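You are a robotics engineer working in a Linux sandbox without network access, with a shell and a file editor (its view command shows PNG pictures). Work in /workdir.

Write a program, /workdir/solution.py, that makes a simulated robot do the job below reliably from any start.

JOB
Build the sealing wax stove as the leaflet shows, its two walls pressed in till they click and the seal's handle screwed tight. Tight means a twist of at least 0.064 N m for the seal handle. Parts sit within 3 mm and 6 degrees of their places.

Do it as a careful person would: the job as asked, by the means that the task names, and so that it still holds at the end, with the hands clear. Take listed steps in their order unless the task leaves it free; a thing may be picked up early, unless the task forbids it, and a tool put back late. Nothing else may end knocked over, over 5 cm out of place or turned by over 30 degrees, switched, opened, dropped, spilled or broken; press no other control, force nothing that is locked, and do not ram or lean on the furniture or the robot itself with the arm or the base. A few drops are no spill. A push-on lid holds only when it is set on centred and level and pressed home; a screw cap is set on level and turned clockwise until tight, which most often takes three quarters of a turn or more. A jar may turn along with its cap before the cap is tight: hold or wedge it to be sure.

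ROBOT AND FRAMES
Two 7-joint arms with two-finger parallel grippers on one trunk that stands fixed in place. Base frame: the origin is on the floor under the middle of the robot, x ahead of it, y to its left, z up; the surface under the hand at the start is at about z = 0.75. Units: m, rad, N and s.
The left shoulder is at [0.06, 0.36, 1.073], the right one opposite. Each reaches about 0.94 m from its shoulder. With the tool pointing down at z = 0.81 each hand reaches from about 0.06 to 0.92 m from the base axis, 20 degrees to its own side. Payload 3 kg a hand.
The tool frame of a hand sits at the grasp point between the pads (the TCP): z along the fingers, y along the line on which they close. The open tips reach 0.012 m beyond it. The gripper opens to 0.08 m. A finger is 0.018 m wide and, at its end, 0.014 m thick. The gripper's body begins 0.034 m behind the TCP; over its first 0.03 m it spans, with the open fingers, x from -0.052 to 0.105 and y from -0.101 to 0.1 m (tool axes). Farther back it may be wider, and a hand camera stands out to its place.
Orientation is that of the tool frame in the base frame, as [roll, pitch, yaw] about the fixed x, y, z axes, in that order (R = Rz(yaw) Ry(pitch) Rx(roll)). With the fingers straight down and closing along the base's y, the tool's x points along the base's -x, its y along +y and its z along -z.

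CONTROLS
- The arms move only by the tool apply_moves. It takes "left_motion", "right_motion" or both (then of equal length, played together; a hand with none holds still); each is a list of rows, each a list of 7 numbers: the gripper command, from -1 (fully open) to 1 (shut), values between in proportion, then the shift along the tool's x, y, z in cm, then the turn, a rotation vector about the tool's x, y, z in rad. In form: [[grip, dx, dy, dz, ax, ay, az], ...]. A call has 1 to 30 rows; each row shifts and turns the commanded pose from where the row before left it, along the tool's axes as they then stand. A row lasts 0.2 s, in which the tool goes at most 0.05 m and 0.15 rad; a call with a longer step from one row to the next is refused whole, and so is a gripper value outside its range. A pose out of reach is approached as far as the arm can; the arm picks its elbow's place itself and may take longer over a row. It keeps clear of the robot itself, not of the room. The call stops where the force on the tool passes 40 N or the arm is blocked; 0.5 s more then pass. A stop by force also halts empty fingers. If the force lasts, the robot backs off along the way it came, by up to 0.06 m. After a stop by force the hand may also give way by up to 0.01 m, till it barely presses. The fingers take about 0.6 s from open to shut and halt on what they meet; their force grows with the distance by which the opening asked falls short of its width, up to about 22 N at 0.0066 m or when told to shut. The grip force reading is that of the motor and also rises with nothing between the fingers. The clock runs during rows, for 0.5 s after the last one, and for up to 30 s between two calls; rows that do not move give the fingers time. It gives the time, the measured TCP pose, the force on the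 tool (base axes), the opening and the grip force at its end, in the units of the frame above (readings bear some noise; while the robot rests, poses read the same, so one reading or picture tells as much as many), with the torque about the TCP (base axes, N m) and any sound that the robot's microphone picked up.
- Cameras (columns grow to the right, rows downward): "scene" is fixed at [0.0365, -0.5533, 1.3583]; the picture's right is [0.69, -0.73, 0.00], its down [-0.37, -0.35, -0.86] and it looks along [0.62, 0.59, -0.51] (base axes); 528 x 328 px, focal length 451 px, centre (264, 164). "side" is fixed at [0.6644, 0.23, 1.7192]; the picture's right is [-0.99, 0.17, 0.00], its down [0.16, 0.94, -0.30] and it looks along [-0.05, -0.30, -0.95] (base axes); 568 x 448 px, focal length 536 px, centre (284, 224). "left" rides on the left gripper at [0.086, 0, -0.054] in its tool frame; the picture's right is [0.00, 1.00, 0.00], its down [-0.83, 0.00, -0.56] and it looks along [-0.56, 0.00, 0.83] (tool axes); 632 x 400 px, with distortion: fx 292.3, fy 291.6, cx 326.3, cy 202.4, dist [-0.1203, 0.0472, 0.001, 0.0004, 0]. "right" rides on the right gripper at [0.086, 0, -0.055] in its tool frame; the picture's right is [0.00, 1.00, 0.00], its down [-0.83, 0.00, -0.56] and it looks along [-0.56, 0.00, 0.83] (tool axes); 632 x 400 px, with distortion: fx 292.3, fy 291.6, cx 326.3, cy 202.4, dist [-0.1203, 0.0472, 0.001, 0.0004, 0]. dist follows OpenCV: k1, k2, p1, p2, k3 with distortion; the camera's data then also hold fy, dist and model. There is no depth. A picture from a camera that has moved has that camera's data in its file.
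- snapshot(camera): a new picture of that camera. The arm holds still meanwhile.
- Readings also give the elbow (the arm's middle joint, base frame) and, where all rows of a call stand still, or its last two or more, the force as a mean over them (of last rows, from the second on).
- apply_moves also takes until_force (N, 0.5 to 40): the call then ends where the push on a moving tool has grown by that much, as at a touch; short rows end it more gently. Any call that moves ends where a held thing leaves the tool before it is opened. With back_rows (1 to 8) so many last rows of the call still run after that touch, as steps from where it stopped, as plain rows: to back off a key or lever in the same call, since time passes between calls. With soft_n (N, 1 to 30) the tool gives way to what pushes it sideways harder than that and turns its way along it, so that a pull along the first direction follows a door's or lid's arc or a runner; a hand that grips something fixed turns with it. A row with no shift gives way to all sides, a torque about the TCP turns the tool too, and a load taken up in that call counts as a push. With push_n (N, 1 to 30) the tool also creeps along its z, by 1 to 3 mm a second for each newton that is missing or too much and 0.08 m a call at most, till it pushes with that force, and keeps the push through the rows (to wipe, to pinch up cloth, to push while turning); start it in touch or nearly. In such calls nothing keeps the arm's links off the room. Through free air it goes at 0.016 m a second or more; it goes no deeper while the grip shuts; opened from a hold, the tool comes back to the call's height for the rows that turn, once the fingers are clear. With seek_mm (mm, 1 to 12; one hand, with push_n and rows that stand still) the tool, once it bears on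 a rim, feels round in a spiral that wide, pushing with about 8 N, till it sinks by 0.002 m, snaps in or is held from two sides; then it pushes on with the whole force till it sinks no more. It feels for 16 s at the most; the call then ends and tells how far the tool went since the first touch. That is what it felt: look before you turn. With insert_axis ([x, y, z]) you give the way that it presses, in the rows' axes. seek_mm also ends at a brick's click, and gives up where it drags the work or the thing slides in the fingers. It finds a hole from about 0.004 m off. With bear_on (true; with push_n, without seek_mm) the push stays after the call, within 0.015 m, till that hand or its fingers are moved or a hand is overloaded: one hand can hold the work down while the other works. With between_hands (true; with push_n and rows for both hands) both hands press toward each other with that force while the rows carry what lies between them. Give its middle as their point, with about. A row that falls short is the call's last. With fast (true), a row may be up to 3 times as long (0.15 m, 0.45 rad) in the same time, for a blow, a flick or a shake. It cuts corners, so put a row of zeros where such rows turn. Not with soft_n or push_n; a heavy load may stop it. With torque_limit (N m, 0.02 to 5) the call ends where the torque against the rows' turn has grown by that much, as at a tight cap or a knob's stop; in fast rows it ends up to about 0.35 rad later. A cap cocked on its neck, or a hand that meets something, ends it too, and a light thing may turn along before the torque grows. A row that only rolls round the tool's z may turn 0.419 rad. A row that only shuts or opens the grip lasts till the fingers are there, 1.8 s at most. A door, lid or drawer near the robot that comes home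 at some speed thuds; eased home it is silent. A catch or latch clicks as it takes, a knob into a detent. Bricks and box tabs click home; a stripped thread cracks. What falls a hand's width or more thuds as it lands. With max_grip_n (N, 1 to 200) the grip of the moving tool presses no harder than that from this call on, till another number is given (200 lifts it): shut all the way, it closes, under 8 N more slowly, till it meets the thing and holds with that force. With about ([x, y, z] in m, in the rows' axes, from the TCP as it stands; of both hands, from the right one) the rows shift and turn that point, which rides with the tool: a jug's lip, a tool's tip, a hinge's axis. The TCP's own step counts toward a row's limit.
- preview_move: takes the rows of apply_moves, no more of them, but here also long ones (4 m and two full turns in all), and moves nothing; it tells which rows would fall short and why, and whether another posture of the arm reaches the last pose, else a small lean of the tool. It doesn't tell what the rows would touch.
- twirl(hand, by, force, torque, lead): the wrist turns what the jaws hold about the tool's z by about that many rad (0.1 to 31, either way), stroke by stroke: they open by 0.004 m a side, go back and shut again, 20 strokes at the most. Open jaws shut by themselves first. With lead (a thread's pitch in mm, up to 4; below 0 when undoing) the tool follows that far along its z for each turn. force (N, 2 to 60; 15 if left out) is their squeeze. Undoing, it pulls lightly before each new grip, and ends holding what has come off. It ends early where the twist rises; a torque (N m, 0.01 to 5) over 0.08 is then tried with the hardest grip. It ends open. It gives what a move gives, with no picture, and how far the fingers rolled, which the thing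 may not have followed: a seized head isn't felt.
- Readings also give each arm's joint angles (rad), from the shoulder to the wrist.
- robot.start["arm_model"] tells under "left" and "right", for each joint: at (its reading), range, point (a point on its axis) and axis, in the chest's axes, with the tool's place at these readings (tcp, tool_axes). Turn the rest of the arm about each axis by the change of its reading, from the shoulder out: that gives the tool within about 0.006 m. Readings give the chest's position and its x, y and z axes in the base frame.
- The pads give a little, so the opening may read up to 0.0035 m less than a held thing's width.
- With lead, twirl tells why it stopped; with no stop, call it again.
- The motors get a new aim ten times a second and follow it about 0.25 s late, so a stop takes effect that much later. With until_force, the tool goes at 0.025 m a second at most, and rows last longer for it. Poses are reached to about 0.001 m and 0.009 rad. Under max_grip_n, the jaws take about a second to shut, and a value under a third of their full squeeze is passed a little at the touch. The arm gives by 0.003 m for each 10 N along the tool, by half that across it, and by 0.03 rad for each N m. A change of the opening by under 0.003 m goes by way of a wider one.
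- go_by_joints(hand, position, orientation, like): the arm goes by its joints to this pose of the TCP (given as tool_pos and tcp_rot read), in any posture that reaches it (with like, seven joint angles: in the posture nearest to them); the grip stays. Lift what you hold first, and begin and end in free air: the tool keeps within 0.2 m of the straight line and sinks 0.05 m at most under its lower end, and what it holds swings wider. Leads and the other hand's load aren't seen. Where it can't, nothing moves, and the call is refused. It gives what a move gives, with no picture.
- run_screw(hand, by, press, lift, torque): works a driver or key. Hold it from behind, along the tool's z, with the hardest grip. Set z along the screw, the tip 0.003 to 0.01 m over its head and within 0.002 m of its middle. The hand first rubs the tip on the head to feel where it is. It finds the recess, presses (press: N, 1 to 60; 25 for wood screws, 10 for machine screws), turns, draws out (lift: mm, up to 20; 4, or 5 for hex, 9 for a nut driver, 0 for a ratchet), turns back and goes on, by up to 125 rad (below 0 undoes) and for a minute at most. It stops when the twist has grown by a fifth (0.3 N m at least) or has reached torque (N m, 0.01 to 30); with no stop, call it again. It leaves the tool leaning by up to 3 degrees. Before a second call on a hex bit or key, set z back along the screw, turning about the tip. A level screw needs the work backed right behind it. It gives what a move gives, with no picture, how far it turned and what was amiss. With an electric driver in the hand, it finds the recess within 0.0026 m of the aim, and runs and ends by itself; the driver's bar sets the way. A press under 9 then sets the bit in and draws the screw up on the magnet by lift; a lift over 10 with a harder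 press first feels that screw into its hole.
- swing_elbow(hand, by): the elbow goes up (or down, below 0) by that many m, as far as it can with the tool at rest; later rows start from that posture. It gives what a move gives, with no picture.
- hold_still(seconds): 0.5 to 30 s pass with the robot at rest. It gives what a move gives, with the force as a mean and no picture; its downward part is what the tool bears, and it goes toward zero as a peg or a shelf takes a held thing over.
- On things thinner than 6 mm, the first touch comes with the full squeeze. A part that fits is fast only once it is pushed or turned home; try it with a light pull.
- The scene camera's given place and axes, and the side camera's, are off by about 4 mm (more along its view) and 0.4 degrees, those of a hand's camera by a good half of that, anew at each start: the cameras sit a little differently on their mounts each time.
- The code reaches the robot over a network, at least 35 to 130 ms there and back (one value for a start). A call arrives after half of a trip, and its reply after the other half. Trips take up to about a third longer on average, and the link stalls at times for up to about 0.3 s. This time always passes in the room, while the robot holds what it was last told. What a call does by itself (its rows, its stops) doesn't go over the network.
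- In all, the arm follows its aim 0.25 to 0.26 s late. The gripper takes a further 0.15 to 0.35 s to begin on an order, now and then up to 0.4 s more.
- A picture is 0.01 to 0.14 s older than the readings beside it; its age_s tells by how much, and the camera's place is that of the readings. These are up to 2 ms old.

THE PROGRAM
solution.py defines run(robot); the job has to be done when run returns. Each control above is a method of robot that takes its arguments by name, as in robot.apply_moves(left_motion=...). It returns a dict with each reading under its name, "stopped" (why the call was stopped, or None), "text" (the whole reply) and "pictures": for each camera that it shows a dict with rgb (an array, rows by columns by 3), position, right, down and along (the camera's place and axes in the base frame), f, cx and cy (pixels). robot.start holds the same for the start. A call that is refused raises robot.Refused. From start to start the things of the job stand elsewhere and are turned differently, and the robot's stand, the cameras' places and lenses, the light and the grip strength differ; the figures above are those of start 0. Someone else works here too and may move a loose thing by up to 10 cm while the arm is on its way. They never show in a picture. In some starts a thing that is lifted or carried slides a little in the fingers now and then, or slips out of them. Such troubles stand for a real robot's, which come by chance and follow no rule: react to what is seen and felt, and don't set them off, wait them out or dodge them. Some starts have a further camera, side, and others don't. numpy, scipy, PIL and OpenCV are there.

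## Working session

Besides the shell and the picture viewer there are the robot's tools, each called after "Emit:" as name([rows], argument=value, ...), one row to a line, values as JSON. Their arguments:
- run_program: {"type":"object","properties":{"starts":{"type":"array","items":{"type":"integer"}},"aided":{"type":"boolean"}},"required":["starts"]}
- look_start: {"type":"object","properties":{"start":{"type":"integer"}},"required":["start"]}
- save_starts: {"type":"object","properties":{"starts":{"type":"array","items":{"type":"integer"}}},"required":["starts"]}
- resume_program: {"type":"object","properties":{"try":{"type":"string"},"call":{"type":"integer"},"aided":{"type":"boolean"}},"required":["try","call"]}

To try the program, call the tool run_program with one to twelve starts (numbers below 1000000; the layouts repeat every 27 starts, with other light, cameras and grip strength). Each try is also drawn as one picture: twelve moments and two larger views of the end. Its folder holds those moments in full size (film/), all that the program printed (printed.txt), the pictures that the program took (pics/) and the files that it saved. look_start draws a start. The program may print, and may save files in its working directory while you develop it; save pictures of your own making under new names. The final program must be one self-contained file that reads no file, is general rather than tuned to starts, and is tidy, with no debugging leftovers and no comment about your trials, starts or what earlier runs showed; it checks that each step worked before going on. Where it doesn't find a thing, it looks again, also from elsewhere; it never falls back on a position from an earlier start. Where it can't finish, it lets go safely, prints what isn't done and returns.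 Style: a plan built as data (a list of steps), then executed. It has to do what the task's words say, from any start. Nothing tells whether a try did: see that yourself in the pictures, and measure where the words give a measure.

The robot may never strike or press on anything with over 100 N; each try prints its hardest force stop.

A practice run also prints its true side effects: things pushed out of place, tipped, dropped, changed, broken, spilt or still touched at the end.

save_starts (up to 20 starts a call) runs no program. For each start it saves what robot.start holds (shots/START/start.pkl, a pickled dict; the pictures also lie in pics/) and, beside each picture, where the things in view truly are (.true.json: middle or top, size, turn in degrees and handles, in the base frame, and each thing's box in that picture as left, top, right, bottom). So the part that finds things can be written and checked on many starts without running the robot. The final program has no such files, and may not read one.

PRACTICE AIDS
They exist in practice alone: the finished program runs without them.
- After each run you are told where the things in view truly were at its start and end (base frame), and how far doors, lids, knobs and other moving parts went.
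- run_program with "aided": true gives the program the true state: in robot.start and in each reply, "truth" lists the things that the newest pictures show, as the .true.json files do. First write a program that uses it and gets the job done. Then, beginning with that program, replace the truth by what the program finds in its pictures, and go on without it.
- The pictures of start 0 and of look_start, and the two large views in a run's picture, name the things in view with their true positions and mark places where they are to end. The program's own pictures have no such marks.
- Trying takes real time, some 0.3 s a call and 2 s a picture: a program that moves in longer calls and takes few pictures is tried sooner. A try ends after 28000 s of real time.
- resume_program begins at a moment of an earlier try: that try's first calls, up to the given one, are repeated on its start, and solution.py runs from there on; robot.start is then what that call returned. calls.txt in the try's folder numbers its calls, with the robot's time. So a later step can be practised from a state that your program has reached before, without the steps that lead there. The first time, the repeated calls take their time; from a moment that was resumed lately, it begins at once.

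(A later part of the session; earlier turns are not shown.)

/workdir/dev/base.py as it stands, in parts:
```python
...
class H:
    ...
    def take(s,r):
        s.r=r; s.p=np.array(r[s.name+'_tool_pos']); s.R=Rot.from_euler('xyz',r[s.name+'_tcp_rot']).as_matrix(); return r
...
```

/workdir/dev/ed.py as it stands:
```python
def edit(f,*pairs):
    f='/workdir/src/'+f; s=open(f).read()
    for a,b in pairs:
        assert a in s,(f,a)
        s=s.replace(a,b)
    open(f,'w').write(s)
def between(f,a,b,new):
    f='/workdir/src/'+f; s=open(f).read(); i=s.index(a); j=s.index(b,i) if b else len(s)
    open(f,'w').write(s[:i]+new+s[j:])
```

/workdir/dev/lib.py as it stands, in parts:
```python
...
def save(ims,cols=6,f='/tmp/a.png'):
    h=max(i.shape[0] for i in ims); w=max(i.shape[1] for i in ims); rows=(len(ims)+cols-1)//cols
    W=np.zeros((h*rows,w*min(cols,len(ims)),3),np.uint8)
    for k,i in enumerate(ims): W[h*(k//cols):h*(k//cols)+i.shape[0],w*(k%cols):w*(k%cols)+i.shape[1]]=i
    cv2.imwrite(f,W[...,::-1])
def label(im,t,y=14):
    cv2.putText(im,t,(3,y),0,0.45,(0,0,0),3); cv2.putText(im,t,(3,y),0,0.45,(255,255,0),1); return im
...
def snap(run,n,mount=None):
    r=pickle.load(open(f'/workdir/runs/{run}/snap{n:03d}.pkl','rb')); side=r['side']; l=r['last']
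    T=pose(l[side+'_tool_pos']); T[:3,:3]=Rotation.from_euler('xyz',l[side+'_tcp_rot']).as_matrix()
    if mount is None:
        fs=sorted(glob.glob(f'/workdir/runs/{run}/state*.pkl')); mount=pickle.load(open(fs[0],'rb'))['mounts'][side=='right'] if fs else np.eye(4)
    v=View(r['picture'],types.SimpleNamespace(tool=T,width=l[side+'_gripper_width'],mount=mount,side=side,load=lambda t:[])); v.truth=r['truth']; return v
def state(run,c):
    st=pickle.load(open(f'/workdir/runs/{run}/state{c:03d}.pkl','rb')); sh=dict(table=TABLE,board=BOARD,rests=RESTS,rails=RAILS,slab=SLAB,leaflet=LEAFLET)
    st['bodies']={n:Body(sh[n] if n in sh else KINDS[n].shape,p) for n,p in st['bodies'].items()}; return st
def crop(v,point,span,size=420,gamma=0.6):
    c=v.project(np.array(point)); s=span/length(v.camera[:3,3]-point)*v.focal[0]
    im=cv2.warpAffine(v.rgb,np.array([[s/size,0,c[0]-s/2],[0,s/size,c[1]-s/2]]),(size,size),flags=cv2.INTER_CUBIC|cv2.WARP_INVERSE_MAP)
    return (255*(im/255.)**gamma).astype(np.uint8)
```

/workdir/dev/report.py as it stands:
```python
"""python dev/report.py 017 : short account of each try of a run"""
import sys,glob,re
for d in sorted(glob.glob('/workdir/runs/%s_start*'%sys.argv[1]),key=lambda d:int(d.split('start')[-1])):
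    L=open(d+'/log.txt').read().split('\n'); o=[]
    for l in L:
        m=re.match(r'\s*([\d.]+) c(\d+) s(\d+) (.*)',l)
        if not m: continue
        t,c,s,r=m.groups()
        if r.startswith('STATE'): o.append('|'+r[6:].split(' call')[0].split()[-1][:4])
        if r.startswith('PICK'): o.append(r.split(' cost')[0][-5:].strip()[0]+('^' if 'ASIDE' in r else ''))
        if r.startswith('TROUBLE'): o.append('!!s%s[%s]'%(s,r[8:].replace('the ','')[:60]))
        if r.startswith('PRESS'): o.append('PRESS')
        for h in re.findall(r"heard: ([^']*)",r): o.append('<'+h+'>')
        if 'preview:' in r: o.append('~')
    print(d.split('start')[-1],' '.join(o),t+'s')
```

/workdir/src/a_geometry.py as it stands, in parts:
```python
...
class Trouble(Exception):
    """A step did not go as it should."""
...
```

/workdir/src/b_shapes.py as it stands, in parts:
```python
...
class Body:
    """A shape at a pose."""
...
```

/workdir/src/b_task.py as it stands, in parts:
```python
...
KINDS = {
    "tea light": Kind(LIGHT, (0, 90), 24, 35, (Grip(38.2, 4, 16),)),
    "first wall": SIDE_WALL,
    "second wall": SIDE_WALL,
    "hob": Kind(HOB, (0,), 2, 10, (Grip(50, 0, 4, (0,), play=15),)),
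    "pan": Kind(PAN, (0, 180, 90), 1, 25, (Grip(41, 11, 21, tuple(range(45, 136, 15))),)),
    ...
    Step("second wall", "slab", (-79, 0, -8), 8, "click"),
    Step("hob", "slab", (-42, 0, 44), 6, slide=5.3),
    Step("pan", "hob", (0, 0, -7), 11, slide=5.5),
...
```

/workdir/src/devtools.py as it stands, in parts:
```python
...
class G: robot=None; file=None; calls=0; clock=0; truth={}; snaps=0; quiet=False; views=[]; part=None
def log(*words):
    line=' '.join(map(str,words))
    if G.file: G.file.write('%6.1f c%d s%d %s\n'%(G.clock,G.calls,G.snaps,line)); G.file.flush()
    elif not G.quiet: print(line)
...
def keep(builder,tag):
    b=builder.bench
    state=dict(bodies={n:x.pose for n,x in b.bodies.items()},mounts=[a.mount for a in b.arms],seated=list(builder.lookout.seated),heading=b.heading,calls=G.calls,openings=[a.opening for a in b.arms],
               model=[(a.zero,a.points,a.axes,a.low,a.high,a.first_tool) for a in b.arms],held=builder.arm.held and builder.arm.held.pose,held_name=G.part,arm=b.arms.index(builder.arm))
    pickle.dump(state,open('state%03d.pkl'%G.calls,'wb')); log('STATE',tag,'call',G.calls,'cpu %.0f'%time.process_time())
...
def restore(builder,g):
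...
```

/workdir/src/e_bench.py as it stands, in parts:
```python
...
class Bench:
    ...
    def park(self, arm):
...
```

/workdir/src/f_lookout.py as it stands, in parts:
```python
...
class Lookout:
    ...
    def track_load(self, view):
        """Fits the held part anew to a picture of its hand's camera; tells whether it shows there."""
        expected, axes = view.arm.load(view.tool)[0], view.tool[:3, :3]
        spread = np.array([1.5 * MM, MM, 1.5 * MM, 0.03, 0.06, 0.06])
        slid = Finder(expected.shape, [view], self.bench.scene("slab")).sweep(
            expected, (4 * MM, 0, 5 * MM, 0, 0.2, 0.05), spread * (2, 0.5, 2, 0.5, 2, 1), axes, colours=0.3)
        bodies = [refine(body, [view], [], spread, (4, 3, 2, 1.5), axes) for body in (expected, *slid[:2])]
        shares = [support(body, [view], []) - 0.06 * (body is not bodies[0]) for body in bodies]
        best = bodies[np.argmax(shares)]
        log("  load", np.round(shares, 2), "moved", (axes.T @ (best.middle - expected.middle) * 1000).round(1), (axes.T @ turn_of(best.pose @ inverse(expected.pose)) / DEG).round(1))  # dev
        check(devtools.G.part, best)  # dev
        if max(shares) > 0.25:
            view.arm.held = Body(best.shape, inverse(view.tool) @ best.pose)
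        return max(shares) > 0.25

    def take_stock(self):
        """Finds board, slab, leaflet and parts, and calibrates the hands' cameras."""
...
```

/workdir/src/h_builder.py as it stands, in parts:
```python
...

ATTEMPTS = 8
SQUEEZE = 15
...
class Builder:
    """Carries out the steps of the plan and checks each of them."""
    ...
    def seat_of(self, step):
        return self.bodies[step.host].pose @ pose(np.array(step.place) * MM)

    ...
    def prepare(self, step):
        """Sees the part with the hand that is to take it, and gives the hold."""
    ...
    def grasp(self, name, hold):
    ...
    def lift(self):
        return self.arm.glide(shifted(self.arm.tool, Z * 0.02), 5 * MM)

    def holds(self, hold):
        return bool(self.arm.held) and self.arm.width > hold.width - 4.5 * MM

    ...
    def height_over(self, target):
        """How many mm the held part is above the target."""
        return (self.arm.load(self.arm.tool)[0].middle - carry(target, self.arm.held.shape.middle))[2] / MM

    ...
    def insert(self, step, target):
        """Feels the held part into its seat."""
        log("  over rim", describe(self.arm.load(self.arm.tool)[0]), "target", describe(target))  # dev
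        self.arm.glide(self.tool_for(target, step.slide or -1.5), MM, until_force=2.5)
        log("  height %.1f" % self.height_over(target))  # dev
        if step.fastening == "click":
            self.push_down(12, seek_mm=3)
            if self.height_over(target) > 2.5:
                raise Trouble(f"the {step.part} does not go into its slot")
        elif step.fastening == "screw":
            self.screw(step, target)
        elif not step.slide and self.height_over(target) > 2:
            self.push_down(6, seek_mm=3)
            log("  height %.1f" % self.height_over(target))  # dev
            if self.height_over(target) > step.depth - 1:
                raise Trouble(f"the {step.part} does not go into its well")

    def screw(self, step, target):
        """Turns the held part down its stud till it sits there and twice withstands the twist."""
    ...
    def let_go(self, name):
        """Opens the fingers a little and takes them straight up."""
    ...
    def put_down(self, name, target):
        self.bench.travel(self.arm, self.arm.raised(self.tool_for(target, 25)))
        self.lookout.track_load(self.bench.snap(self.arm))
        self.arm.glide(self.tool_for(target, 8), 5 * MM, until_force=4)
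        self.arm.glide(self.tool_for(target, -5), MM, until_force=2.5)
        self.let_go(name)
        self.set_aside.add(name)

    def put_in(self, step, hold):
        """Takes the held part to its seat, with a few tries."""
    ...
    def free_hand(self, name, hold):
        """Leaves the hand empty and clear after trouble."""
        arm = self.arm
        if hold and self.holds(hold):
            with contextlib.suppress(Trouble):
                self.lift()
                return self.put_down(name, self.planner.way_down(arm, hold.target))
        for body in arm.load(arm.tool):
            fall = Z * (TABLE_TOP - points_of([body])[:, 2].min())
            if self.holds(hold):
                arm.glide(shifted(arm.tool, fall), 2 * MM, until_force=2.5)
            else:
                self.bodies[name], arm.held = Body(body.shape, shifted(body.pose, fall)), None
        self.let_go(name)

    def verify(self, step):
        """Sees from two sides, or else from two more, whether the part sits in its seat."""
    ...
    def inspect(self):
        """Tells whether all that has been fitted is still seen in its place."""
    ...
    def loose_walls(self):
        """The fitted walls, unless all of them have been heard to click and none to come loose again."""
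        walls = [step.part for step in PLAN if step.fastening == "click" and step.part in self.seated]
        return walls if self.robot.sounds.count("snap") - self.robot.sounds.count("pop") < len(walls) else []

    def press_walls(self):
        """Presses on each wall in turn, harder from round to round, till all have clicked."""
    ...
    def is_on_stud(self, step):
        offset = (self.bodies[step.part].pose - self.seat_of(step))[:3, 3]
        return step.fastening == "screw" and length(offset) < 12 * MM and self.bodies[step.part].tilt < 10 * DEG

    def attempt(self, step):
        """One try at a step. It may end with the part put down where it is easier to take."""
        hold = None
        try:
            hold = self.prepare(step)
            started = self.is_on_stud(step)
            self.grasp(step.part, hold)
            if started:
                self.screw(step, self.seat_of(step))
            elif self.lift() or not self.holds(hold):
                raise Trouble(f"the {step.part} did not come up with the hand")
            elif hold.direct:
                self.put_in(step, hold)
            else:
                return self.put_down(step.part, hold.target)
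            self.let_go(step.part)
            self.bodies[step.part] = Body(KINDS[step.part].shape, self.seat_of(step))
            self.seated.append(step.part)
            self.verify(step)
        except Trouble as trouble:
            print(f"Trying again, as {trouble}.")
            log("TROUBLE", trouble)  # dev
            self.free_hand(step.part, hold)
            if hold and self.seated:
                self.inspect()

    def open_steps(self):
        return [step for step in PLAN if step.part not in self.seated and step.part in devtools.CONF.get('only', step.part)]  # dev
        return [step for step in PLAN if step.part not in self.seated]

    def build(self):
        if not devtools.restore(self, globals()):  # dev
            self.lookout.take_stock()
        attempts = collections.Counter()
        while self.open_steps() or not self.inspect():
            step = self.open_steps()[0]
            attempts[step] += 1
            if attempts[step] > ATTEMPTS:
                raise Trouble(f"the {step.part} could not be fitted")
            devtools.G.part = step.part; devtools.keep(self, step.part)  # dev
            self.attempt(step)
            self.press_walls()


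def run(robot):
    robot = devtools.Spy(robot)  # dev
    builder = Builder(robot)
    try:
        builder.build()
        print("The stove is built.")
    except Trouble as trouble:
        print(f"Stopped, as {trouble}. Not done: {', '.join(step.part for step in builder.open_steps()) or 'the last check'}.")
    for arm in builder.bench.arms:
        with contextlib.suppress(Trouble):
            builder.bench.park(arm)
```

```bash
cd /workdir && cat > /tmp/e2.py <<'EOF'
from ed import *
edit('f_lookout.py',('- 0.06 * (body is not bodies[0])','- 0.15 * (body is not bodies[0])'))
edit('b_task.py',('slide=5.3','slide=5.7'))
edit('h_builder.py',('ATTEMPTS = 8','ATTEMPTS = 12'),
('elif not step.slide and self.height_over(target) > 2:','elif not step.slide and self.height_over(target) > step.depth - 2.3:'),
('''    def attempt(self, step):
        """One try at a step. It may end with the part put down where it is easier to take."""
        hold = None
        try:
            hold = self.prepare(step)
            started = self.is_on_stud(step)
            self.grasp(step.part, hold)
            if started:
                self.screw(step, self.seat_of(step))
            elif self.lift() or not self.holds(hold):
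                raise Trouble(f"the {step.part} did not come up with the hand")
            elif hold.direct:
                self.put_in(step, hold)
            else:
                return self.put_down(step.part, hold.target)
            self.let_go(step.part)
            self.bodies[step.part] = Body(KINDS[step.part].shape, self.seat_of(step))
            self.seated.append(step.part)
            self.verify(step)
        except Trouble as trouble:
            print(f"Trying again, as {trouble}.")
            log("TROUBLE", trouble)  # dev
            self.free_hand(step.part, hold)
            if hold and self.seated:
                self.inspect()
''','''    def attempt(self, step):
        """One try at a step. It may end with the part put down where it is easier to take."""
        hold = self.prepare(step)
        started = self.is_on_stud(step)
        try:
            self.grasp(step.part, hold)
            if started:
                self.screw(step, self.seat_of(step))
            elif self.lift() or not self.holds(hold):
                raise Trouble(f"the {step.part} did not come up with the hand")
            elif hold.direct:
                self.put_in(step, hold)
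            else:
                return self.put_down(step.part, hold.target)
        except Exception:
            self.free_hand(step.part, hold)
            raise
        self.let_go(step.part)
        self.bodies[step.part] = Body(KINDS[step.part].shape, self.seat_of(step))
        self.seated.append(step.part)
        self.verify(step)
'''),
('if hold and self.holds(hold):\n            with','if self.holds(hold):\n            with'),
)
between('h_builder.py','    def build(self):',None,'''    def build(self):
        """Works through the open steps. After trouble, and at the end, all that is fitted is looked over."""
        if not devtools.restore(self, globals()):  # dev
            self.lookout.take_stock()
        attempts, in_doubt = collections.Counter(), False
        while True:
            step = next(iter(self.open_steps()), None)
            attempts[step] += 1
            if attempts[step] > ATTEMPTS:
                raise Trouble("trying again does not help")
            devtools.G.part = step and step.part; devtools.keep(self, step.part if step else "end")  # dev
            try:
                self.press_walls()
                if self.seated and (in_doubt or not step):
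                    in_doubt = False
                    if not self.inspect():
                        continue
                if not step:
                    return
                self.attempt(step)
            except Trouble as trouble:
                print(f"Trying again, as {trouble}.")
                log("TROUBLE", trouble)  # dev
                in_doubt = True


def run(robot):
    robot = devtools.Spy(robot)  # dev
    builder = Builder(robot)
    try:
        builder.build()
        print("The stove is built.")
    except Exception as trouble:
        import traceback; log("STOP", traceback.format_exc())  # dev
        undone = [step.part for step in builder.open_steps()] + builder.loose_walls()
        print(f"Stopped: {trouble}. Not done: {', '.join(undone) or 'the last check'}.")
    for arm in builder.bench.arms:
        with contextlib.suppress(Trouble):
            builder.bench.park(arm)
''')
EOF
PYTHONPATH=dev python /tmp/e2.py && grep -n "def press_walls" -A16 src/h_builder.py
```

```text
234:    def press_walls(self):
235-        """Presses on each wall in turn, harder from round to round, till all have clicked."""
236-        for force, name in itertools.product((2.5, 2.5, 4, 4, 6, 9), self.loose_walls()[::-1]):
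237-            if self.loose_walls():
238-                self.arm, tool = self.planner.to_press(name)
239-                log("PRESS", name, self.arm.side, describe(tool))  # dev
240-                self.arm.opening = 0
241-                self.bench.travel(self.arm, shifted(tool, Z * 0.02))
242-                self.arm.glide(shifted(tool, Z * 5 * MM), 5 * MM)
243-                self.arm.glide(shifted(self.arm.tool, -Z * 14 * MM), MM, until_force=force)
244-                self.lift()
245-        if self.loose_walls():
246-            raise Trouble("a wall does not stay clicked in")
247-
248-    def is_on_stud(self, step):
249-        offset = (self.bodies[step.part].pose - self.seat_of(step))[:3, 3]
250-        return step.fastening == "screw" and length(offset) < 12 * MM and self.bodies[step.part].tilt < 10 * DEG
```

```bash
cd /workdir && cat > /tmp/e3.py <<'EOF'
from ed import *
between('h_builder.py','        attempts, in_doubt = collections','def run(robot):','''        attempts, in_doubt = collections.Counter(), False
        while attempts[len(self.seated)] < ATTEMPTS:
            attempts[len(self.seated)] += 1
            try:
                if in_doubt and self.seated:
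                    self.inspect()
                in_doubt = False
                self.press_walls()
                devtools.G.part = ([step.part for step in self.open_steps()] + ["end"])[0]; devtools.keep(self, devtools.G.part)  # dev
                if self.open_steps():
                    self.attempt(self.open_steps()[0])
                elif self.inspect() and not self.loose_walls():
                    return
            except Trouble as trouble:
                print(f"Trying again, as {trouble}.")
                log("TROUBLE", trouble)  # dev
                in_doubt = True
        raise Trouble("trying again does not help")


''')
EOF
PYTHONPATH=dev python /tmp/e3.py && python build.py dev && python -c "import ast;ast.parse(open('solution.py').read())"
```

```text
dev 1918 lines
```

Emit:
run_program(starts=[44,46,47,48,53,28,35,39], aided=true)

```text
start 44: the program ran to its end; ended at 3415 s after 2079 calls; force stops 0; side effects: none; picture: runs/021_start44/film.png
truly, at the start (base frame, m): stone slab middle [0.634, 0.006, 0.769], turned -88.0 degrees; tea light middle [0.53, 0.072, 0.767], turned 92.0 degrees; hob plate middle [0.543, 0.208, 0.769], turned -88.0 degrees; melting pan middle [0.531, -0.039, 0.769], turned -119.0 degrees; wax bead pot middle [0.661, -0.372, 0.764], turned 7.0 degrees; six-sided seal head middle [0.512, -0.304, 0.761], turned -41.0 degrees; side wall middle [0.652, 0.241, 0.788], turned -88.0 degrees; side wall middle [0.654, 0.181, 0.788], turned -88.0 degrees; seal handle middle [0.594, -0.175, 0.79], turned 87.0 degrees; index card middle [0.79, 0.24, 0.751], turned -87.0 degrees; blue project board middle [0.604, 0.005, 0.759], turned -88.0 degrees; wax stove leaflet middle [0.835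, -0.04, 0.883], turned -90.0 degrees
truly, at the end (base frame, m): stone slab middle [0.634, 0.006, 0.769], turned -88.0 degrees; tea light middle [0.633, 0.048, 0.781], turned 90.0 degrees; hob plate middle [0.634, 0.044, 0.83], turned -88.0 degrees; melting pan middle [0.622, 0.044, 0.831], turned -88.0 degrees; wax bead pot middle [0.661, -0.372, 0.764], turned 7.0 degrees; six-sided seal head middle [0.512, -0.304, 0.761], turned -41.0 degrees; side wall middle [0.632, 0.085, 0.799], turned -88.0 degrees; side wall middle [0.634, 0.011, 0.799], turned -88.0 degrees; seal handle middle [0.594, -0.175, 0.79], turned 87.0 degrees
truly, parts that move: print key slides from 0 (shut) to 2 (open) mm: -0 at the start, -0 to -0 on the way, -0 at the end; wax warmer switch slides from 0 (shut) to 12 (open) mm: 0 at the start, 0 to 0 on the way, 0 at the end; pen case lid turns from 0 (shut) to 115 (open) degrees: -0 at the start, -0 to -0 on the way, -0 at the end; printer roll lid turns from 0 (shut) to 105 (open) degrees: -0 at the start, -0 to -0 on the way, -0 at the end; printer power switch slides from 0 (shut) to 12 (open) mm: 0 at the start, 0 to 0 on the way, 0 at the end
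The pan is not seen in its seat.
Trying again, as the pan is not to be seen.
The hob is not seen in its seat.
Trying again, as the hob is not to be seen.
The tea light is not seen in its seat.
Trying again, as the tea light is not to be seen.
Trying again, as the tea light is not to be seen.
Trying again, as the tea light is not to be seen.
Trying again, as the tea light is not to be seen.
Trying again, as the tea light is not to be seen.
Trying again, as the tea light is not to be seen.
Trying again, as the tea light is not to be seen.
Trying again, as the tea light is not to be seen.
Trying again, as the tea light is not to be seen.
Trying again, as the tea light is not to be seen.
Trying again, as the tea light is not to be seen.
Trying again, as the tea light is not to be seen.
Stopped: trying again does not help. Not done: tea light, hob, pan, pot, seal head, seal handle.

start 46: the program ran to its end; ended at 662 s after 341 calls; force stops 0; side effects: none; picture: runs/021_start46/film.png
truly, at the start (base frame, m): stone slab middle [0.685, 0.092, 0.769], turned -90.0 degrees; tea light middle [0.536, 0.206, 0.764], turned -140.0 degrees; hob plate middle [0.6, 0.297, 0.769], turned -90.0 degrees; melting pan middle [0.702, -0.228, 0.76], turned -63.0 degrees; wax bead pot middle [0.592, -0.259, 0.764], turned 122.0 degrees; six-sided seal head middle [0.731, -0.074, 0.77], turned 144.0 degrees; side wall middle [0.71, 0.327, 0.788], turned -90.0 degrees; side wall middle [0.71, 0.267, 0.788], turned -90.0 degrees; seal handle middle [0.563, -0.174, 0.79], turned 77.0 degrees; blue project board middle [0.655, 0.092, 0.759], turned -90.0 degrees; wax stove leaflet middle [0.882, 0.052, 0.883], turned -89.0 degrees; index card middle [0.84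, 0.34, 0.751], turned -87.0 degrees
truly, at the end (base frame, m): stone slab middle [0.685, 0.092, 0.769], turned -90.0 degrees; tea light middle [0.684, 0.134, 0.781], turned -107.0 degrees; hob plate middle [0.685, 0.134, 0.824], turned -89.0 degrees; melting pan middle [0.672, 0.133, 0.825], turned -88.0 degrees; wax bead pot middle [0.709, 0.03, 0.787], turned 86.0 degrees; six-sided seal head middle [0.661, 0.029, 0.784], turned 90.0 degrees; side wall middle [0.684, 0.171, 0.799], turned -90.0 degrees; side wall middle [0.685, 0.097, 0.799], turned -90.0 degrees; seal handle middle [0.661, 0.029, 0.818], turned 84.0 degrees
truly, parts that move: wax warmer switch slides from 0 (shut) to 12 (open) mm: 0 at the start, 0 to 0 on the way, 0 at the end
The stove is built.

start 47: the program ran to its end; ended at 685 s after 323 calls; force stops 0; side effects: none; picture: runs/021_start47/film.png
truly, at the start (base frame, m): stone slab middle [0.682, -0.074, 0.769], turned -91.0 degrees; tea light middle [0.533, -0.1, 0.764], turned -42.0 degrees; hob plate middle [0.602, 0.133, 0.769], turned -91.0 degrees; melting pan middle [0.539, -0.215, 0.771], turned 78.0 degrees; wax bead pot middle [0.507, -0.348, 0.764], turned 109.0 degrees; six-sided seal head middle [0.627, -0.222, 0.77], turned -36.0 degrees; side wall middle [0.712, 0.16, 0.788], turned -91.0 degrees; side wall middle [0.711, 0.1, 0.788], turned -91.0 degrees; seal handle middle [0.748, -0.295, 0.79], turned -142.0 degrees; blue project board middle [0.652, -0.074, 0.759], turned -91.0 degrees; index card middle [0.84, 0.19, 0.751], turned -87.0 degrees; wax stove leaflet middle [0.893, -0.093, 0.883], turned -89.0 degrees
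truly, at the end (base frame, m): stone slab middle [0.681, -0.074, 0.769], turned -91.0 degrees; tea light middle [0.682, -0.032, 0.781], turned 7.0 degrees; hob plate middle [0.682, -0.032, 0.824], turned -92.0 degrees; melting pan middle [0.669, -0.032, 0.825], turned -91.0 degrees; wax bead pot middle [0.703, -0.137, 0.787], turned 63.0 degrees; six-sided seal head middle [0.656, -0.136, 0.784], turned -153.0 degrees; side wall middle [0.681, -0.069, 0.799], turned -91.0 degrees; side wall middle [0.683, 0.005, 0.799], turned -91.0 degrees; seal handle middle [0.656, -0.136, 0.818], turned -138.0 degrees
truly, parts that move: print key slides from 0 (shut) to 2 (open) mm: -0 at the start, -0 to -0 on the way, -0 at the end; wax warmer switch slides from 0 (shut) to 12 (open) mm: 0 at the start, 0 to 0 on the way, 0 at the end
The stove is built.

start 48: the program ran to its end; ended at 660 s after 326 calls; force stops 0; side effects: none; picture: runs/021_start48/film.png
truly, at the start (base frame, m): stone slab middle [0.525, 0.08, 0.769], turned -90.0 degrees; tea light middle [0.482, -0.061, 0.767], turned 85.0 degrees; hob plate middle [0.44, 0.285, 0.769], turned -90.0 degrees; melting pan middle [0.567, -0.257, 0.76], turned 17.0 degrees; wax bead pot middle [0.373, 0.019, 0.769], turned 129.0 degrees; six-sided seal head middle [0.52, -0.142, 0.77], turned -75.0 degrees; side wall middle [0.55, 0.315, 0.788], turned -90.0 degrees; side wall middle [0.55, 0.255, 0.788], turned -90.0 degrees; seal handle middle [0.463, -0.234, 0.781], turned -12.0 degrees; index card middle [0.69, 0.34, 0.751], turned -87.0 degrees; blue project board middle [0.495, 0.08, 0.759], turned -90.0 degrees; wax stove leaflet middle [0.741, 0.033, 0.883], turned -89.0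 degrees; index card middle [0.81, 0.34, 0.751], turned -90.0 degrees
truly, at the end (base frame, m): stone slab middle [0.525, 0.079, 0.769], turned -90.0 degrees; tea light middle [0.525, 0.122, 0.781], turned 36.0 degrees; hob plate middle [0.524, 0.122, 0.824], turned -90.0 degrees; melting pan middle [0.511, 0.122, 0.825], turned -91.0 degrees; wax bead pot middle [0.548, 0.017, 0.787], turned 110.0 degrees; six-sided seal head middle [0.5, 0.017, 0.784], turned 89.0 degrees; side wall middle [0.525, 0.158, 0.799], turned -90.0 degrees; side wall middle [0.525, 0.084, 0.799], turned -90.0 degrees; seal handle middle [0.5, 0.017, 0.818], turned -14.0 degrees
truly, parts that move: print key slides from 0 (shut) to 2 (open) mm: -0 at the start, -0 to -0 on the way, -0 at the end
Trying again, as the tea light is no longer where it was.
The stove is built.

start 53: the program ran to its end; ended at 742 s after 373 calls; force stops 0; side effects: none; picture: runs/021_start53/film.png
truly, at the start (base frame, m): stone slab middle [0.524, -0.05, 0.769], turned -93.0 degrees; tea light middle [0.525, 0.083, 0.767], turned 98.0 degrees; hob plate middle [0.449, 0.158, 0.769], turned -93.0 degrees; melting pan middle [0.569, -0.221, 0.769], turned 179.0 degrees; wax bead pot middle [0.58, -0.375, 0.764], turned -162.0 degrees; six-sided seal head middle [0.485, -0.371, 0.761], turned -52.0 degrees; side wall middle [0.56, 0.183, 0.788], turned -93.0 degrees; side wall middle [0.557, 0.123, 0.788], turned -93.0 degrees; seal handle middle [0.438, -0.223, 0.79], turned 89.0 degrees; index card middle [0.69, 0.19, 0.751], turned -87.0 degrees; index card middle [0.81, 0.19, 0.751], turned -90.0 degrees; blue project board middle [0.494, -0.049, 0.759],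 turned -93.0 degrees; wax stove leaflet middle [0.735, -0.09, 0.883], turned -90.0 degrees; print key middle [0.985, 0.152, 0.814], slid to -0.0 (shut 0.0, open 0.002); printer power switch middle [1.0, 0.204, 0.813], slid to 0.0 (shut 0.0, open 0.012); label printer middle [1.004, 0.18, 0.779], turned -90.0 degrees
truly, at the end (base frame, m): stone slab middle [0.523, -0.051, 0.769], turned -93.0 degrees; tea light middle [0.525, -0.009, 0.781], turned 8.0 degrees; hob plate middle [0.525, -0.008, 0.824], turned -92.0 degrees; melting pan middle [0.513, -0.008, 0.825], turned -91.0 degrees; wax bead pot middle [0.544, -0.114, 0.787], turned -80.0 degrees; six-sided seal head middle [0.496, -0.112, 0.784], turned 26.0 degrees; side wall middle [0.523, -0.046, 0.799], turned -93.0 degrees; side wall middle [0.527, 0.028, 0.799], turned -93.0 degrees; seal handle middle [0.496, -0.112, 0.818], turned 81.0 degrees
truly, parts that move: print key slides from 0 (shut) to 2 (open) mm: -0 at the start, -0 to -0 on the way, -0 at the end; printer power switch slides from 0 (shut) to 12 (open) mm: 0 at the start, 0 to 0 on the way, 0 at the end
Trying again, as the pot is no longer where it was.
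Trying again, as the pot did not come up with the hand.
The stove is built.

start 28: the program ran to its end; ended at 721 s after 337 calls; force stops 0; side effects: none; picture: runs/021_start28/film.png
truly, at the start (base frame, m): stone slab middle [0.457, 0.128, 0.769], turned 94.0 degrees; tea light middle [0.377, -0.051, 0.763], turned -170.0 degrees; hob plate middle [0.434, 0.294, 0.769], turned -88.0 degrees; melting pan middle [0.579, 0.059, 0.769], turned -120.0 degrees; wax bead pot middle [0.498, -0.167, 0.773], turned 170.0 degrees; six-sided seal head middle [0.447, -0.228, 0.761], turned 139.0 degrees; side wall middle [0.543, 0.327, 0.788], turned -88.0 degrees; side wall middle [0.545, 0.267, 0.788], turned -88.0 degrees; seal handle middle [0.525, -0.117, 0.79], turned 93.0 degrees; wax stove leaflet middle [0.735, 0.06, 0.883], turned -90.0 degrees; pond sticker pack middle [0.811, -0.38, 0.769], turned -135.0 degrees; blue project board middle [0.496, 0.091, 0.759], turned -88.0 degrees; lilac sticker pack middle [0.811, -0.382, 0.769], turned -135.0 degrees; night sticker pack middle [0.813, -0.385, 0.771], turned -135.0 degrees; tulip sticker pack middle [0.816, -0.392, 0.776], turned -135.0 degrees; moon sticker pack middle [0.838, -0.373, 0.775], turned -135.0 degrees
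truly, at the end (base frame, m): stone slab middle [0.456, 0.129, 0.769], turned 95.0 degrees; tea light middle [0.459, 0.087, 0.781], turned -161.0 degrees; hob plate middle [0.459, 0.086, 0.824], turned -85.0 degrees; melting pan middle [0.471, 0.088, 0.825], turned 95.0 degrees; wax bead pot middle [0.427, 0.189, 0.787], turned -169.0 degrees; six-sided seal head middle [0.475, 0.192, 0.784], turned 155.0 degrees; side wall middle [0.462, 0.05, 0.799], turned -86.0 degrees; side wall middle [0.456, 0.124, 0.799], turned -85.0 degrees; seal handle middle [0.475, 0.192, 0.818], turned 101.0 degrees
Trying again, as the pot is no longer where it was.
The stove is built.

start 35: the program ran to its end; ended at 808 s after 397 calls; force stops 0; side effects: none; picture: runs/021_start35/film.png
truly, at the start (base frame, m): stone slab middle [0.534, -0.104, 0.769], turned 9.0 degrees; tea light middle [0.643, -0.201, 0.767], turned 171.0 degrees; hob plate middle [0.493, 0.147, 0.769], turned -89.0 degrees; melting pan middle [0.525, -0.25, 0.769], turned -10.0 degrees; wax bead pot middle [0.409, -0.271, 0.766], turned 93.0 degrees; six-sided seal head middle [0.41, -0.219, 0.76], turned 150.0 degrees; side wall middle [0.603, 0.178, 0.788], turned -89.0 degrees; side wall middle [0.604, 0.118, 0.788], turned -89.0 degrees; seal handle middle [0.543, -0.314, 0.79], turned -89.0 degrees; index card middle [0.74, 0.19, 0.751], turned -87.0 degrees; wax stove leaflet middle [0.785, -0.09, 0.883], turned -90.0 degrees; blue project board middle [0.551, -0.057, 0.759], turned -89.0 degrees; index card middle [0.86, 0.19, 0.751], turned -90.0 degrees
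truly, at the end (base frame, m): stone slab middle [0.534, -0.104, 0.769], turned 9.0 degrees; tea light middle [0.492, -0.111, 0.781], turned 173.0 degrees; hob plate middle [0.493, -0.11, 0.824], turned -171.0 degrees; melting pan middle [0.495, -0.123, 0.825], turned 9.0 degrees; wax bead pot middle [0.591, -0.07, 0.787], turned -88.0 degrees; six-sided seal head middle [0.599, -0.118, 0.784], turned -171.0 degrees; side wall middle [0.456, -0.116, 0.799], turned -171.0 degrees; side wall middle [0.529, -0.105, 0.799], turned -171.0 degrees; seal handle middle [0.599, -0.118, 0.818], turned -90.0 degrees
The stove is built.

start 39: the program ran to its end; ended at 716 s after 354 calls; force stops 0; side effects: none; picture: runs/021_start39/film.png
truly, at the start (base frame, m): stone slab middle [0.58, -0.044, 0.769], turned 8.0 degrees; tea light middle [0.545, 0.061, 0.767], turned 1.0 degrees; hob plate middle [0.54, 0.285, 0.769], turned -90.0 degrees; melting pan middle [0.57, -0.307, 0.76], turned -20.0 degrees; wax bead pot middle [0.466, -0.187, 0.764], turned 6.0 degrees; six-sided seal head middle [0.543, -0.215, 0.761], turned -158.0 degrees; side wall middle [0.65, 0.315, 0.788], turned -90.0 degrees; side wall middle [0.65, 0.255, 0.788], turned -90.0 degrees; seal handle middle [0.598, -0.177, 0.79], turned -85.0 degrees; blue project board middle [0.595, 0.08, 0.759], turned -90.0 degrees; wax stove leaflet middle [0.831, 0.054, 0.883], turned -92.0 degrees; index card middle [0.79, 0.34, 0.751], turned -87.0 degrees
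truly, at the end (base frame, m): stone slab middle [0.58, -0.044, 0.769], turned 8.0 degrees; tea light middle [0.539, -0.05, 0.781], turned 50.0 degrees; hob plate middle [0.538, -0.05, 0.824], turned 8.0 degrees; melting pan middle [0.54, -0.063, 0.825], turned 8.0 degrees; wax bead pot middle [0.638, -0.011, 0.787], turned -14.0 degrees; six-sided seal head middle [0.645, -0.059, 0.784], turned -174.0 degrees; side wall middle [0.502, -0.056, 0.799], turned -172.0 degrees; side wall middle [0.575, -0.045, 0.799], turned -171.0 degrees; seal handle middle [0.645, -0.059, 0.818], turned -90.0 degrees
truly, parts that move: print key slides from 0 (shut) to 2 (open) mm: -0 at the start, -0 to -0 on the way, -0 at the end
Trying again, as the right hand was stopped in row 8 (right hand): the held thing left the tool; the commanded pose is now the measured one.
The stove is built.
```

```bash
cd /workdir && python dev/report.py 021 | cut -c1-420; awk '/STATE hob/{f=1} f' runs/021_start44/log.txt | cut -c1-190 | head -75
```

```text
28 |ligh l |wall l <snap> |wall l <snap> |hob r |pan l |pot l !!s51[pot is no longer where it was] |pot l |head r |hand l |end 715.5s
35 |ligh r |wall l <snap> |wall l PRESS <snap> |hob r |pan r |pot l^ |pot l |head l^ |head r^ |head r |hand r |end 803.0s
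39 |ligh r |wall l <snap> |wall l PRESS <snap> |hob l ~ ~ |pan r |pot l |head l |hand r !!s67[right hand was stopped in row 8 (right hand): held thing lef] |hand r |end 710.3s
44 |ligh r |wall l <snap> |wall l <snap> |hob r |pan l !!s54[not in seat pan] |pan !!s81[pan is not to be seen] !!s89[not in seat hob] |hob !!s116[hob is not to be seen] !!s122[not in seat tea light] |ligh ~ ~ !!s163[tea light is not to be seen] |ligh !!s202[tea light is not to be seen] |ligh !!s249[tea light is not to be seen] |ligh !!s296[tea light is not to be seen] ~ ~ |ligh !!s335[tea light is not to be seen] |l
46 |ligh l |wall l <snap> |wall l <snap> |hob l |pan r |pot r |head r |hand r |end 654.7s
47 |ligh l |wall l PRESS <snap> |wall l <snap> |hob l |pan r |pot r |head r |hand r |end 679.2s
48 |ligh l !!s18[tea light is no longer where it was] |ligh l |wall l <snap> |wall l <snap> |hob r |pan r |pot r |head l |hand l |end 653.5s
53 |ligh r |wall l <snap> |wall l <snap> <pop> PRESS <snap> |hob r |pan r |pot r !!s55[pot is no longer where it was] |pot r !!s62[pot did not come up with hand] |pot r |head r |hand l |end 735.7s
 207.8 c139 s34 STATE hob call 139 cpu 54
 221.9 c146 s36   candidate hob 0.48 (544.3 207.4 767.0) T0.0 y-88.3
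 221.9 c146 s36   candidate hob 0.48 (544.3 207.4 767.0) T0.0 y-88.3
 221.9 c146 s36   candidate hob 0.48 (544.3 207.4 767.0) T0.0 y-88.3
 221.9 c146 s36   candidate hob 0.48 (544.3 207.4 767.0) T0.0 y-88.3
 221.9 c146 s36   candidate hob -0.01 (561.5 19.4 806.0) T49.8 y-98.2
 233.7 c152 s38   candidate hob 0.46 (544.1 207.4 767.0) T0.0 y-88.2
 233.7 c152 s38   candidate hob 0.46 (544.1 207.4 767.0) T0.0 y-88.2
 233.7 c152 s38   candidate hob 0.46 (544.1 207.4 767.0) T0.0 y-88.2
 233.7 c152 s38   candidate hob 0.46 (544.1 207.4 767.0) T0.0 y-88.2
 233.7 c152 s38   candidate hob -0.0 (349.5 197.3 750.4) T0.9 y-174.4
 233.7 c152 s38     TRUTH hob err [ 1.1 -0.6  0. ] tilt 0/0 yaw -88/-88.0
 233.7 c152 s38 PICK hob right cost 1.6 (544.1 207.4 773.0) T180.0 y-88.2 w50 (634.0 47.7 828.3) T180.0 y-88.2 
 248.9 c156 s39   still there hob 0.42 [-0.9  0.7  0. ]
 251.2 c157 s39    > apply r {'until_force': 4}   z772.5 F [0.4, -0.3, -0.2] M [0.0, 0.0, 0.01] w65.5
 252.8 c158 s39    > apply r {'max_grip_n': 15}   z772.5 F [-1.0, -0.5, 0.4] M [-0.02, 0.03, -0.02] w49.5
 257.4 c162 s40   load [0.34 0.35 0.35] moved [-1.9 -0.4 -0.1] [0.2 0.1 0.1]
 257.4 c162 s40     TRUTH hob err [0.7 1.7 0.2] tilt 0/0 yaw -88/-88.0
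 257.4 c162 s40   slab 0.72 (634.5 5.6 778.3) T0.0 y-88.4
 260.0 c163 s40    > apply r {'until_force': 5}   z844.4 F [-0.5, 0.9, -0.4] M [0.01, 0.02, 0.0] w49.5
 260.0 c164 s41   load [0.5  0.35 0.31] moved [ 0.3 -0.1  0.4] [ 0.3 -0.   0. ]
 260.0 c164 s41     TRUTH hob err [ 0.2  1.7 -0.4] tilt 0/0 yaw -88/-88.0
 260.0 c164 s41   slab 0.8 (634.7 5.4 778.3) T0.0 y-88.4
 262.2 c165 s41    > apply r {'until_force': 5}   z836.6 F [0.0, -0.1, -1.7] M [-0.01, 0.02, 0.0] w49.5
 266.6 c169 s41   over rim (633.6 48.1 830.4) T0.2 y-88.5 target (633.5 47.4 822.3) T0.0 y-88.4
 268.1 c170 s41    > apply r {'until_force': 2.5}   z834.2 F [0.4, 0.7, -0.4] M [0.02, 0.01, -0.01] w49.5
 268.1 c170 s41   height 6.1
 276.4 c178 s43   slab 0.62 (635.3 4.8 778.3) T0.0 y-88.3
 276.4 c178 s43 VERIFY hob share 0.40 [ 2.  -1.2  1.9] [0.4 3.3 1.5]
 276.4 c178 s43     TRUTH hob err [ 1.1  1.8 -5.7] tilt 0/0 yaw -88/-88.0
 276.4 c178 s43 STATE pan call 178 cpu 74
 288.4 c185 s45   candidate pan -0.0 (541.7 -43.5 760.4) T0.0 y-171.7
 288.4 c185 s45   candidate pan 0.68 (550.7 9.0 759.6) T0.0 y-119.6
 295.4 c191 s47   candidate pan 0.66 (550.6 9.0 759.9) T0.0 y-120.0
 295.4 c191 s47     TRUTH pan err [0.8 0.2 1.5] tilt 0/0 yaw -120/-119.0
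 295.4 c191 s47 PICK pan left cost 2.9 (549.8 8.7 780.8) T170.0 y-165.0 w41 (633.5 46.2 836.2) T170.0 y-133.3 
 301.4 c195 s48   still there pan 0.56 [-0.3  0.1  0. ]
 303.8 c196 s48    > apply l {'until_force': 4}   z780.9 F [-0.6, 0.1, 0.2] M [-0.01, 0.01, 0.0] w57.1
 305.3 c197 s48    > apply l {'max_grip_n': 15}   z779.9 F [-0.1, -0.8, 0.1] M [-0.03, -0.01, 0.0] w39.6
 309.9 c201 s49   load [0.42 0.27 0.27] moved [-0.8  0.3  0.4] [ 0.7 -0.5  0.6]
 309.9 c201 s49     TRUTH pan err [-0.   1.3  0.5] tilt 1/0 yaw -89/-88.0
 309.9 c201 s49   slab 0.57 (634.8 5.3 778.3) T0.0 y-88.2
 312.2 c202 s49    > apply l {'until_force': 5}   z856.1 F [-0.7, 0.4, -0.7] M [-0.03, -0.02, 0.0] w39.6
 312.2 c203 s50   load [0.43 0.29 0.08] moved [0.1 0.1 0. ] [ 0.1 -0.1  0. ]
 312.2 c203 s50     TRUTH pan err [1.  0.9 0.5] tilt 0/1 yaw -88/-87.0
 312.2 c203 s50   slab 0.57 (634.6 6.3 778.3) T0.0 y-88.3
 314.4 c204 s50    > apply l {'until_force': 5}   z849.9 F [-0.4, 0.2, -1.7] M [0.01, -0.02, -0.01] w39.6
 315.6 c205 s50   over rim (633.3 48.1 827.5) T0.3 y-88.8 target (633.4 48.3 815.3) T0.0 y-88.3
 317.2 c206 s50    > apply l {'until_force': 2.5}  row 5: touch z845.3 F [-0.1, -0.1, -0.7] M [-0.02, -0.04, 0.01] w39.6
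 317.2 c206 s50   height 9.8
 324.4 c214 s52   slab 0.63 (635.5 5.8 778.3) T0.0 y-88.3
 324.4 c214 s52 VERIFY pan share 0.23 [1.9 1.1 0.3] [-2.5  2.1  1.1]
 324.4 c214 s52     TRUTH pan err [-0.3  3.4 -5.1] tilt 0/0 yaw -88/-88.0
 331.7 c220 s54   slab 0.61 (635.3 5.6 778.3) T0.0 y-88.2
 331.7 c220 s54 VERIFY pan share 0.33 [2.4 1.  0.4] [-0.1  5.5 -0.8]
 331.7 c220 s54     TRUTH pan err [-0.5  3.2 -5.1] tilt 0/0 yaw -88/-88.0
 331.7 c220 s54 TROUBLE not in seat pan
 331.7 c220 s54 STATE pan call 220 cpu 86
 353.6 c226 s56   candidate pan 0.18 (632.7 49.0 815.4) T6.8 y55.1
 353.6 c226 s56   candidate pan -0.0 (668.9 63.0 779.7) T5.9 y40.7
 353.6 c226 s56   candidate pan 0.0 None
 353.6 c226 s56   candidate pan 0.11 (704.6 366.5 769.6) T82.9 y170.5
 366.4 c232 s58   candidate pan 0.21 (636.7 49.0 813.6) T0.0 y81.4
 366.4 c232 s58   candidate pan 0.0 None
 366.4 c232 s58   candidate pan 0.0 None
 382.6 c248 s63   candidate pan 0.0 None
 382.6 c248 s63   candidate pan 0.1 (711.4 113.3 760.5) T35.0 y138.0
 382.6 c248 s63   candidate pan 0.04 (746.8 169.9 768.3) T88.4 y-165.8
 418.1 c265 s68   candidate pan 0.38 (671.1 19.6 788.2) T40.5 y-104.7
 418.1 c265 s68   candidate pan 0.21 (601.7 378.4 770.0) T90.6 y117.8
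 418.1 c265 s68   candidate pan 0.05 (797.8 346.4 769.3) T91.9 y-166.5
 443.3 c272 s70   candidate pan -0.01 (671.1 19.6 788.2) T40.5 y44.1
 443.3 c272 s70   candidate pan -0.01 (711.9 0.4 763.8) T45.6 y3.9
 443.3 c272 s70   candidate pan -0.01 (717.2 72.5 758.6) T43.9 y68.3
 443.3 c272 s70   candidate pan 0.1 (854.5 395.9 760.6) T45.8 y-26.5
```

```bash
cd /workdir/dev && cat > t25.py <<'EOF'
from lib import *
run='021_start44'; st=state(run,139); B=st['bodies']
ims=[]
for n in (39,40,41,42,43):
    v=snap(run,n); t=[t for t in v.truth if t['name']=='hob plate'][0]; print(n,t['centre'],t['yaw'],t['tilt'])
    ims.append(label(crop(v,np.array(t['centre']),0.13,500,0.5),str(n)))
v=snap(run,40); ims.append(cv2.resize(v.rgb,(500,316)))
save(ims,3)
EOF
python t25.py
```

```text
39 [0.543, 0.208, 0.769] -88.0 0
40 [0.633, 0.048, 0.855] -88.0 0
41 [0.633, 0.045, 0.841] -88.0 0
42 [0.633, 0.045, 0.83] -88.0 0
43 [0.633, 0.045, 0.83] -88.0 0
```

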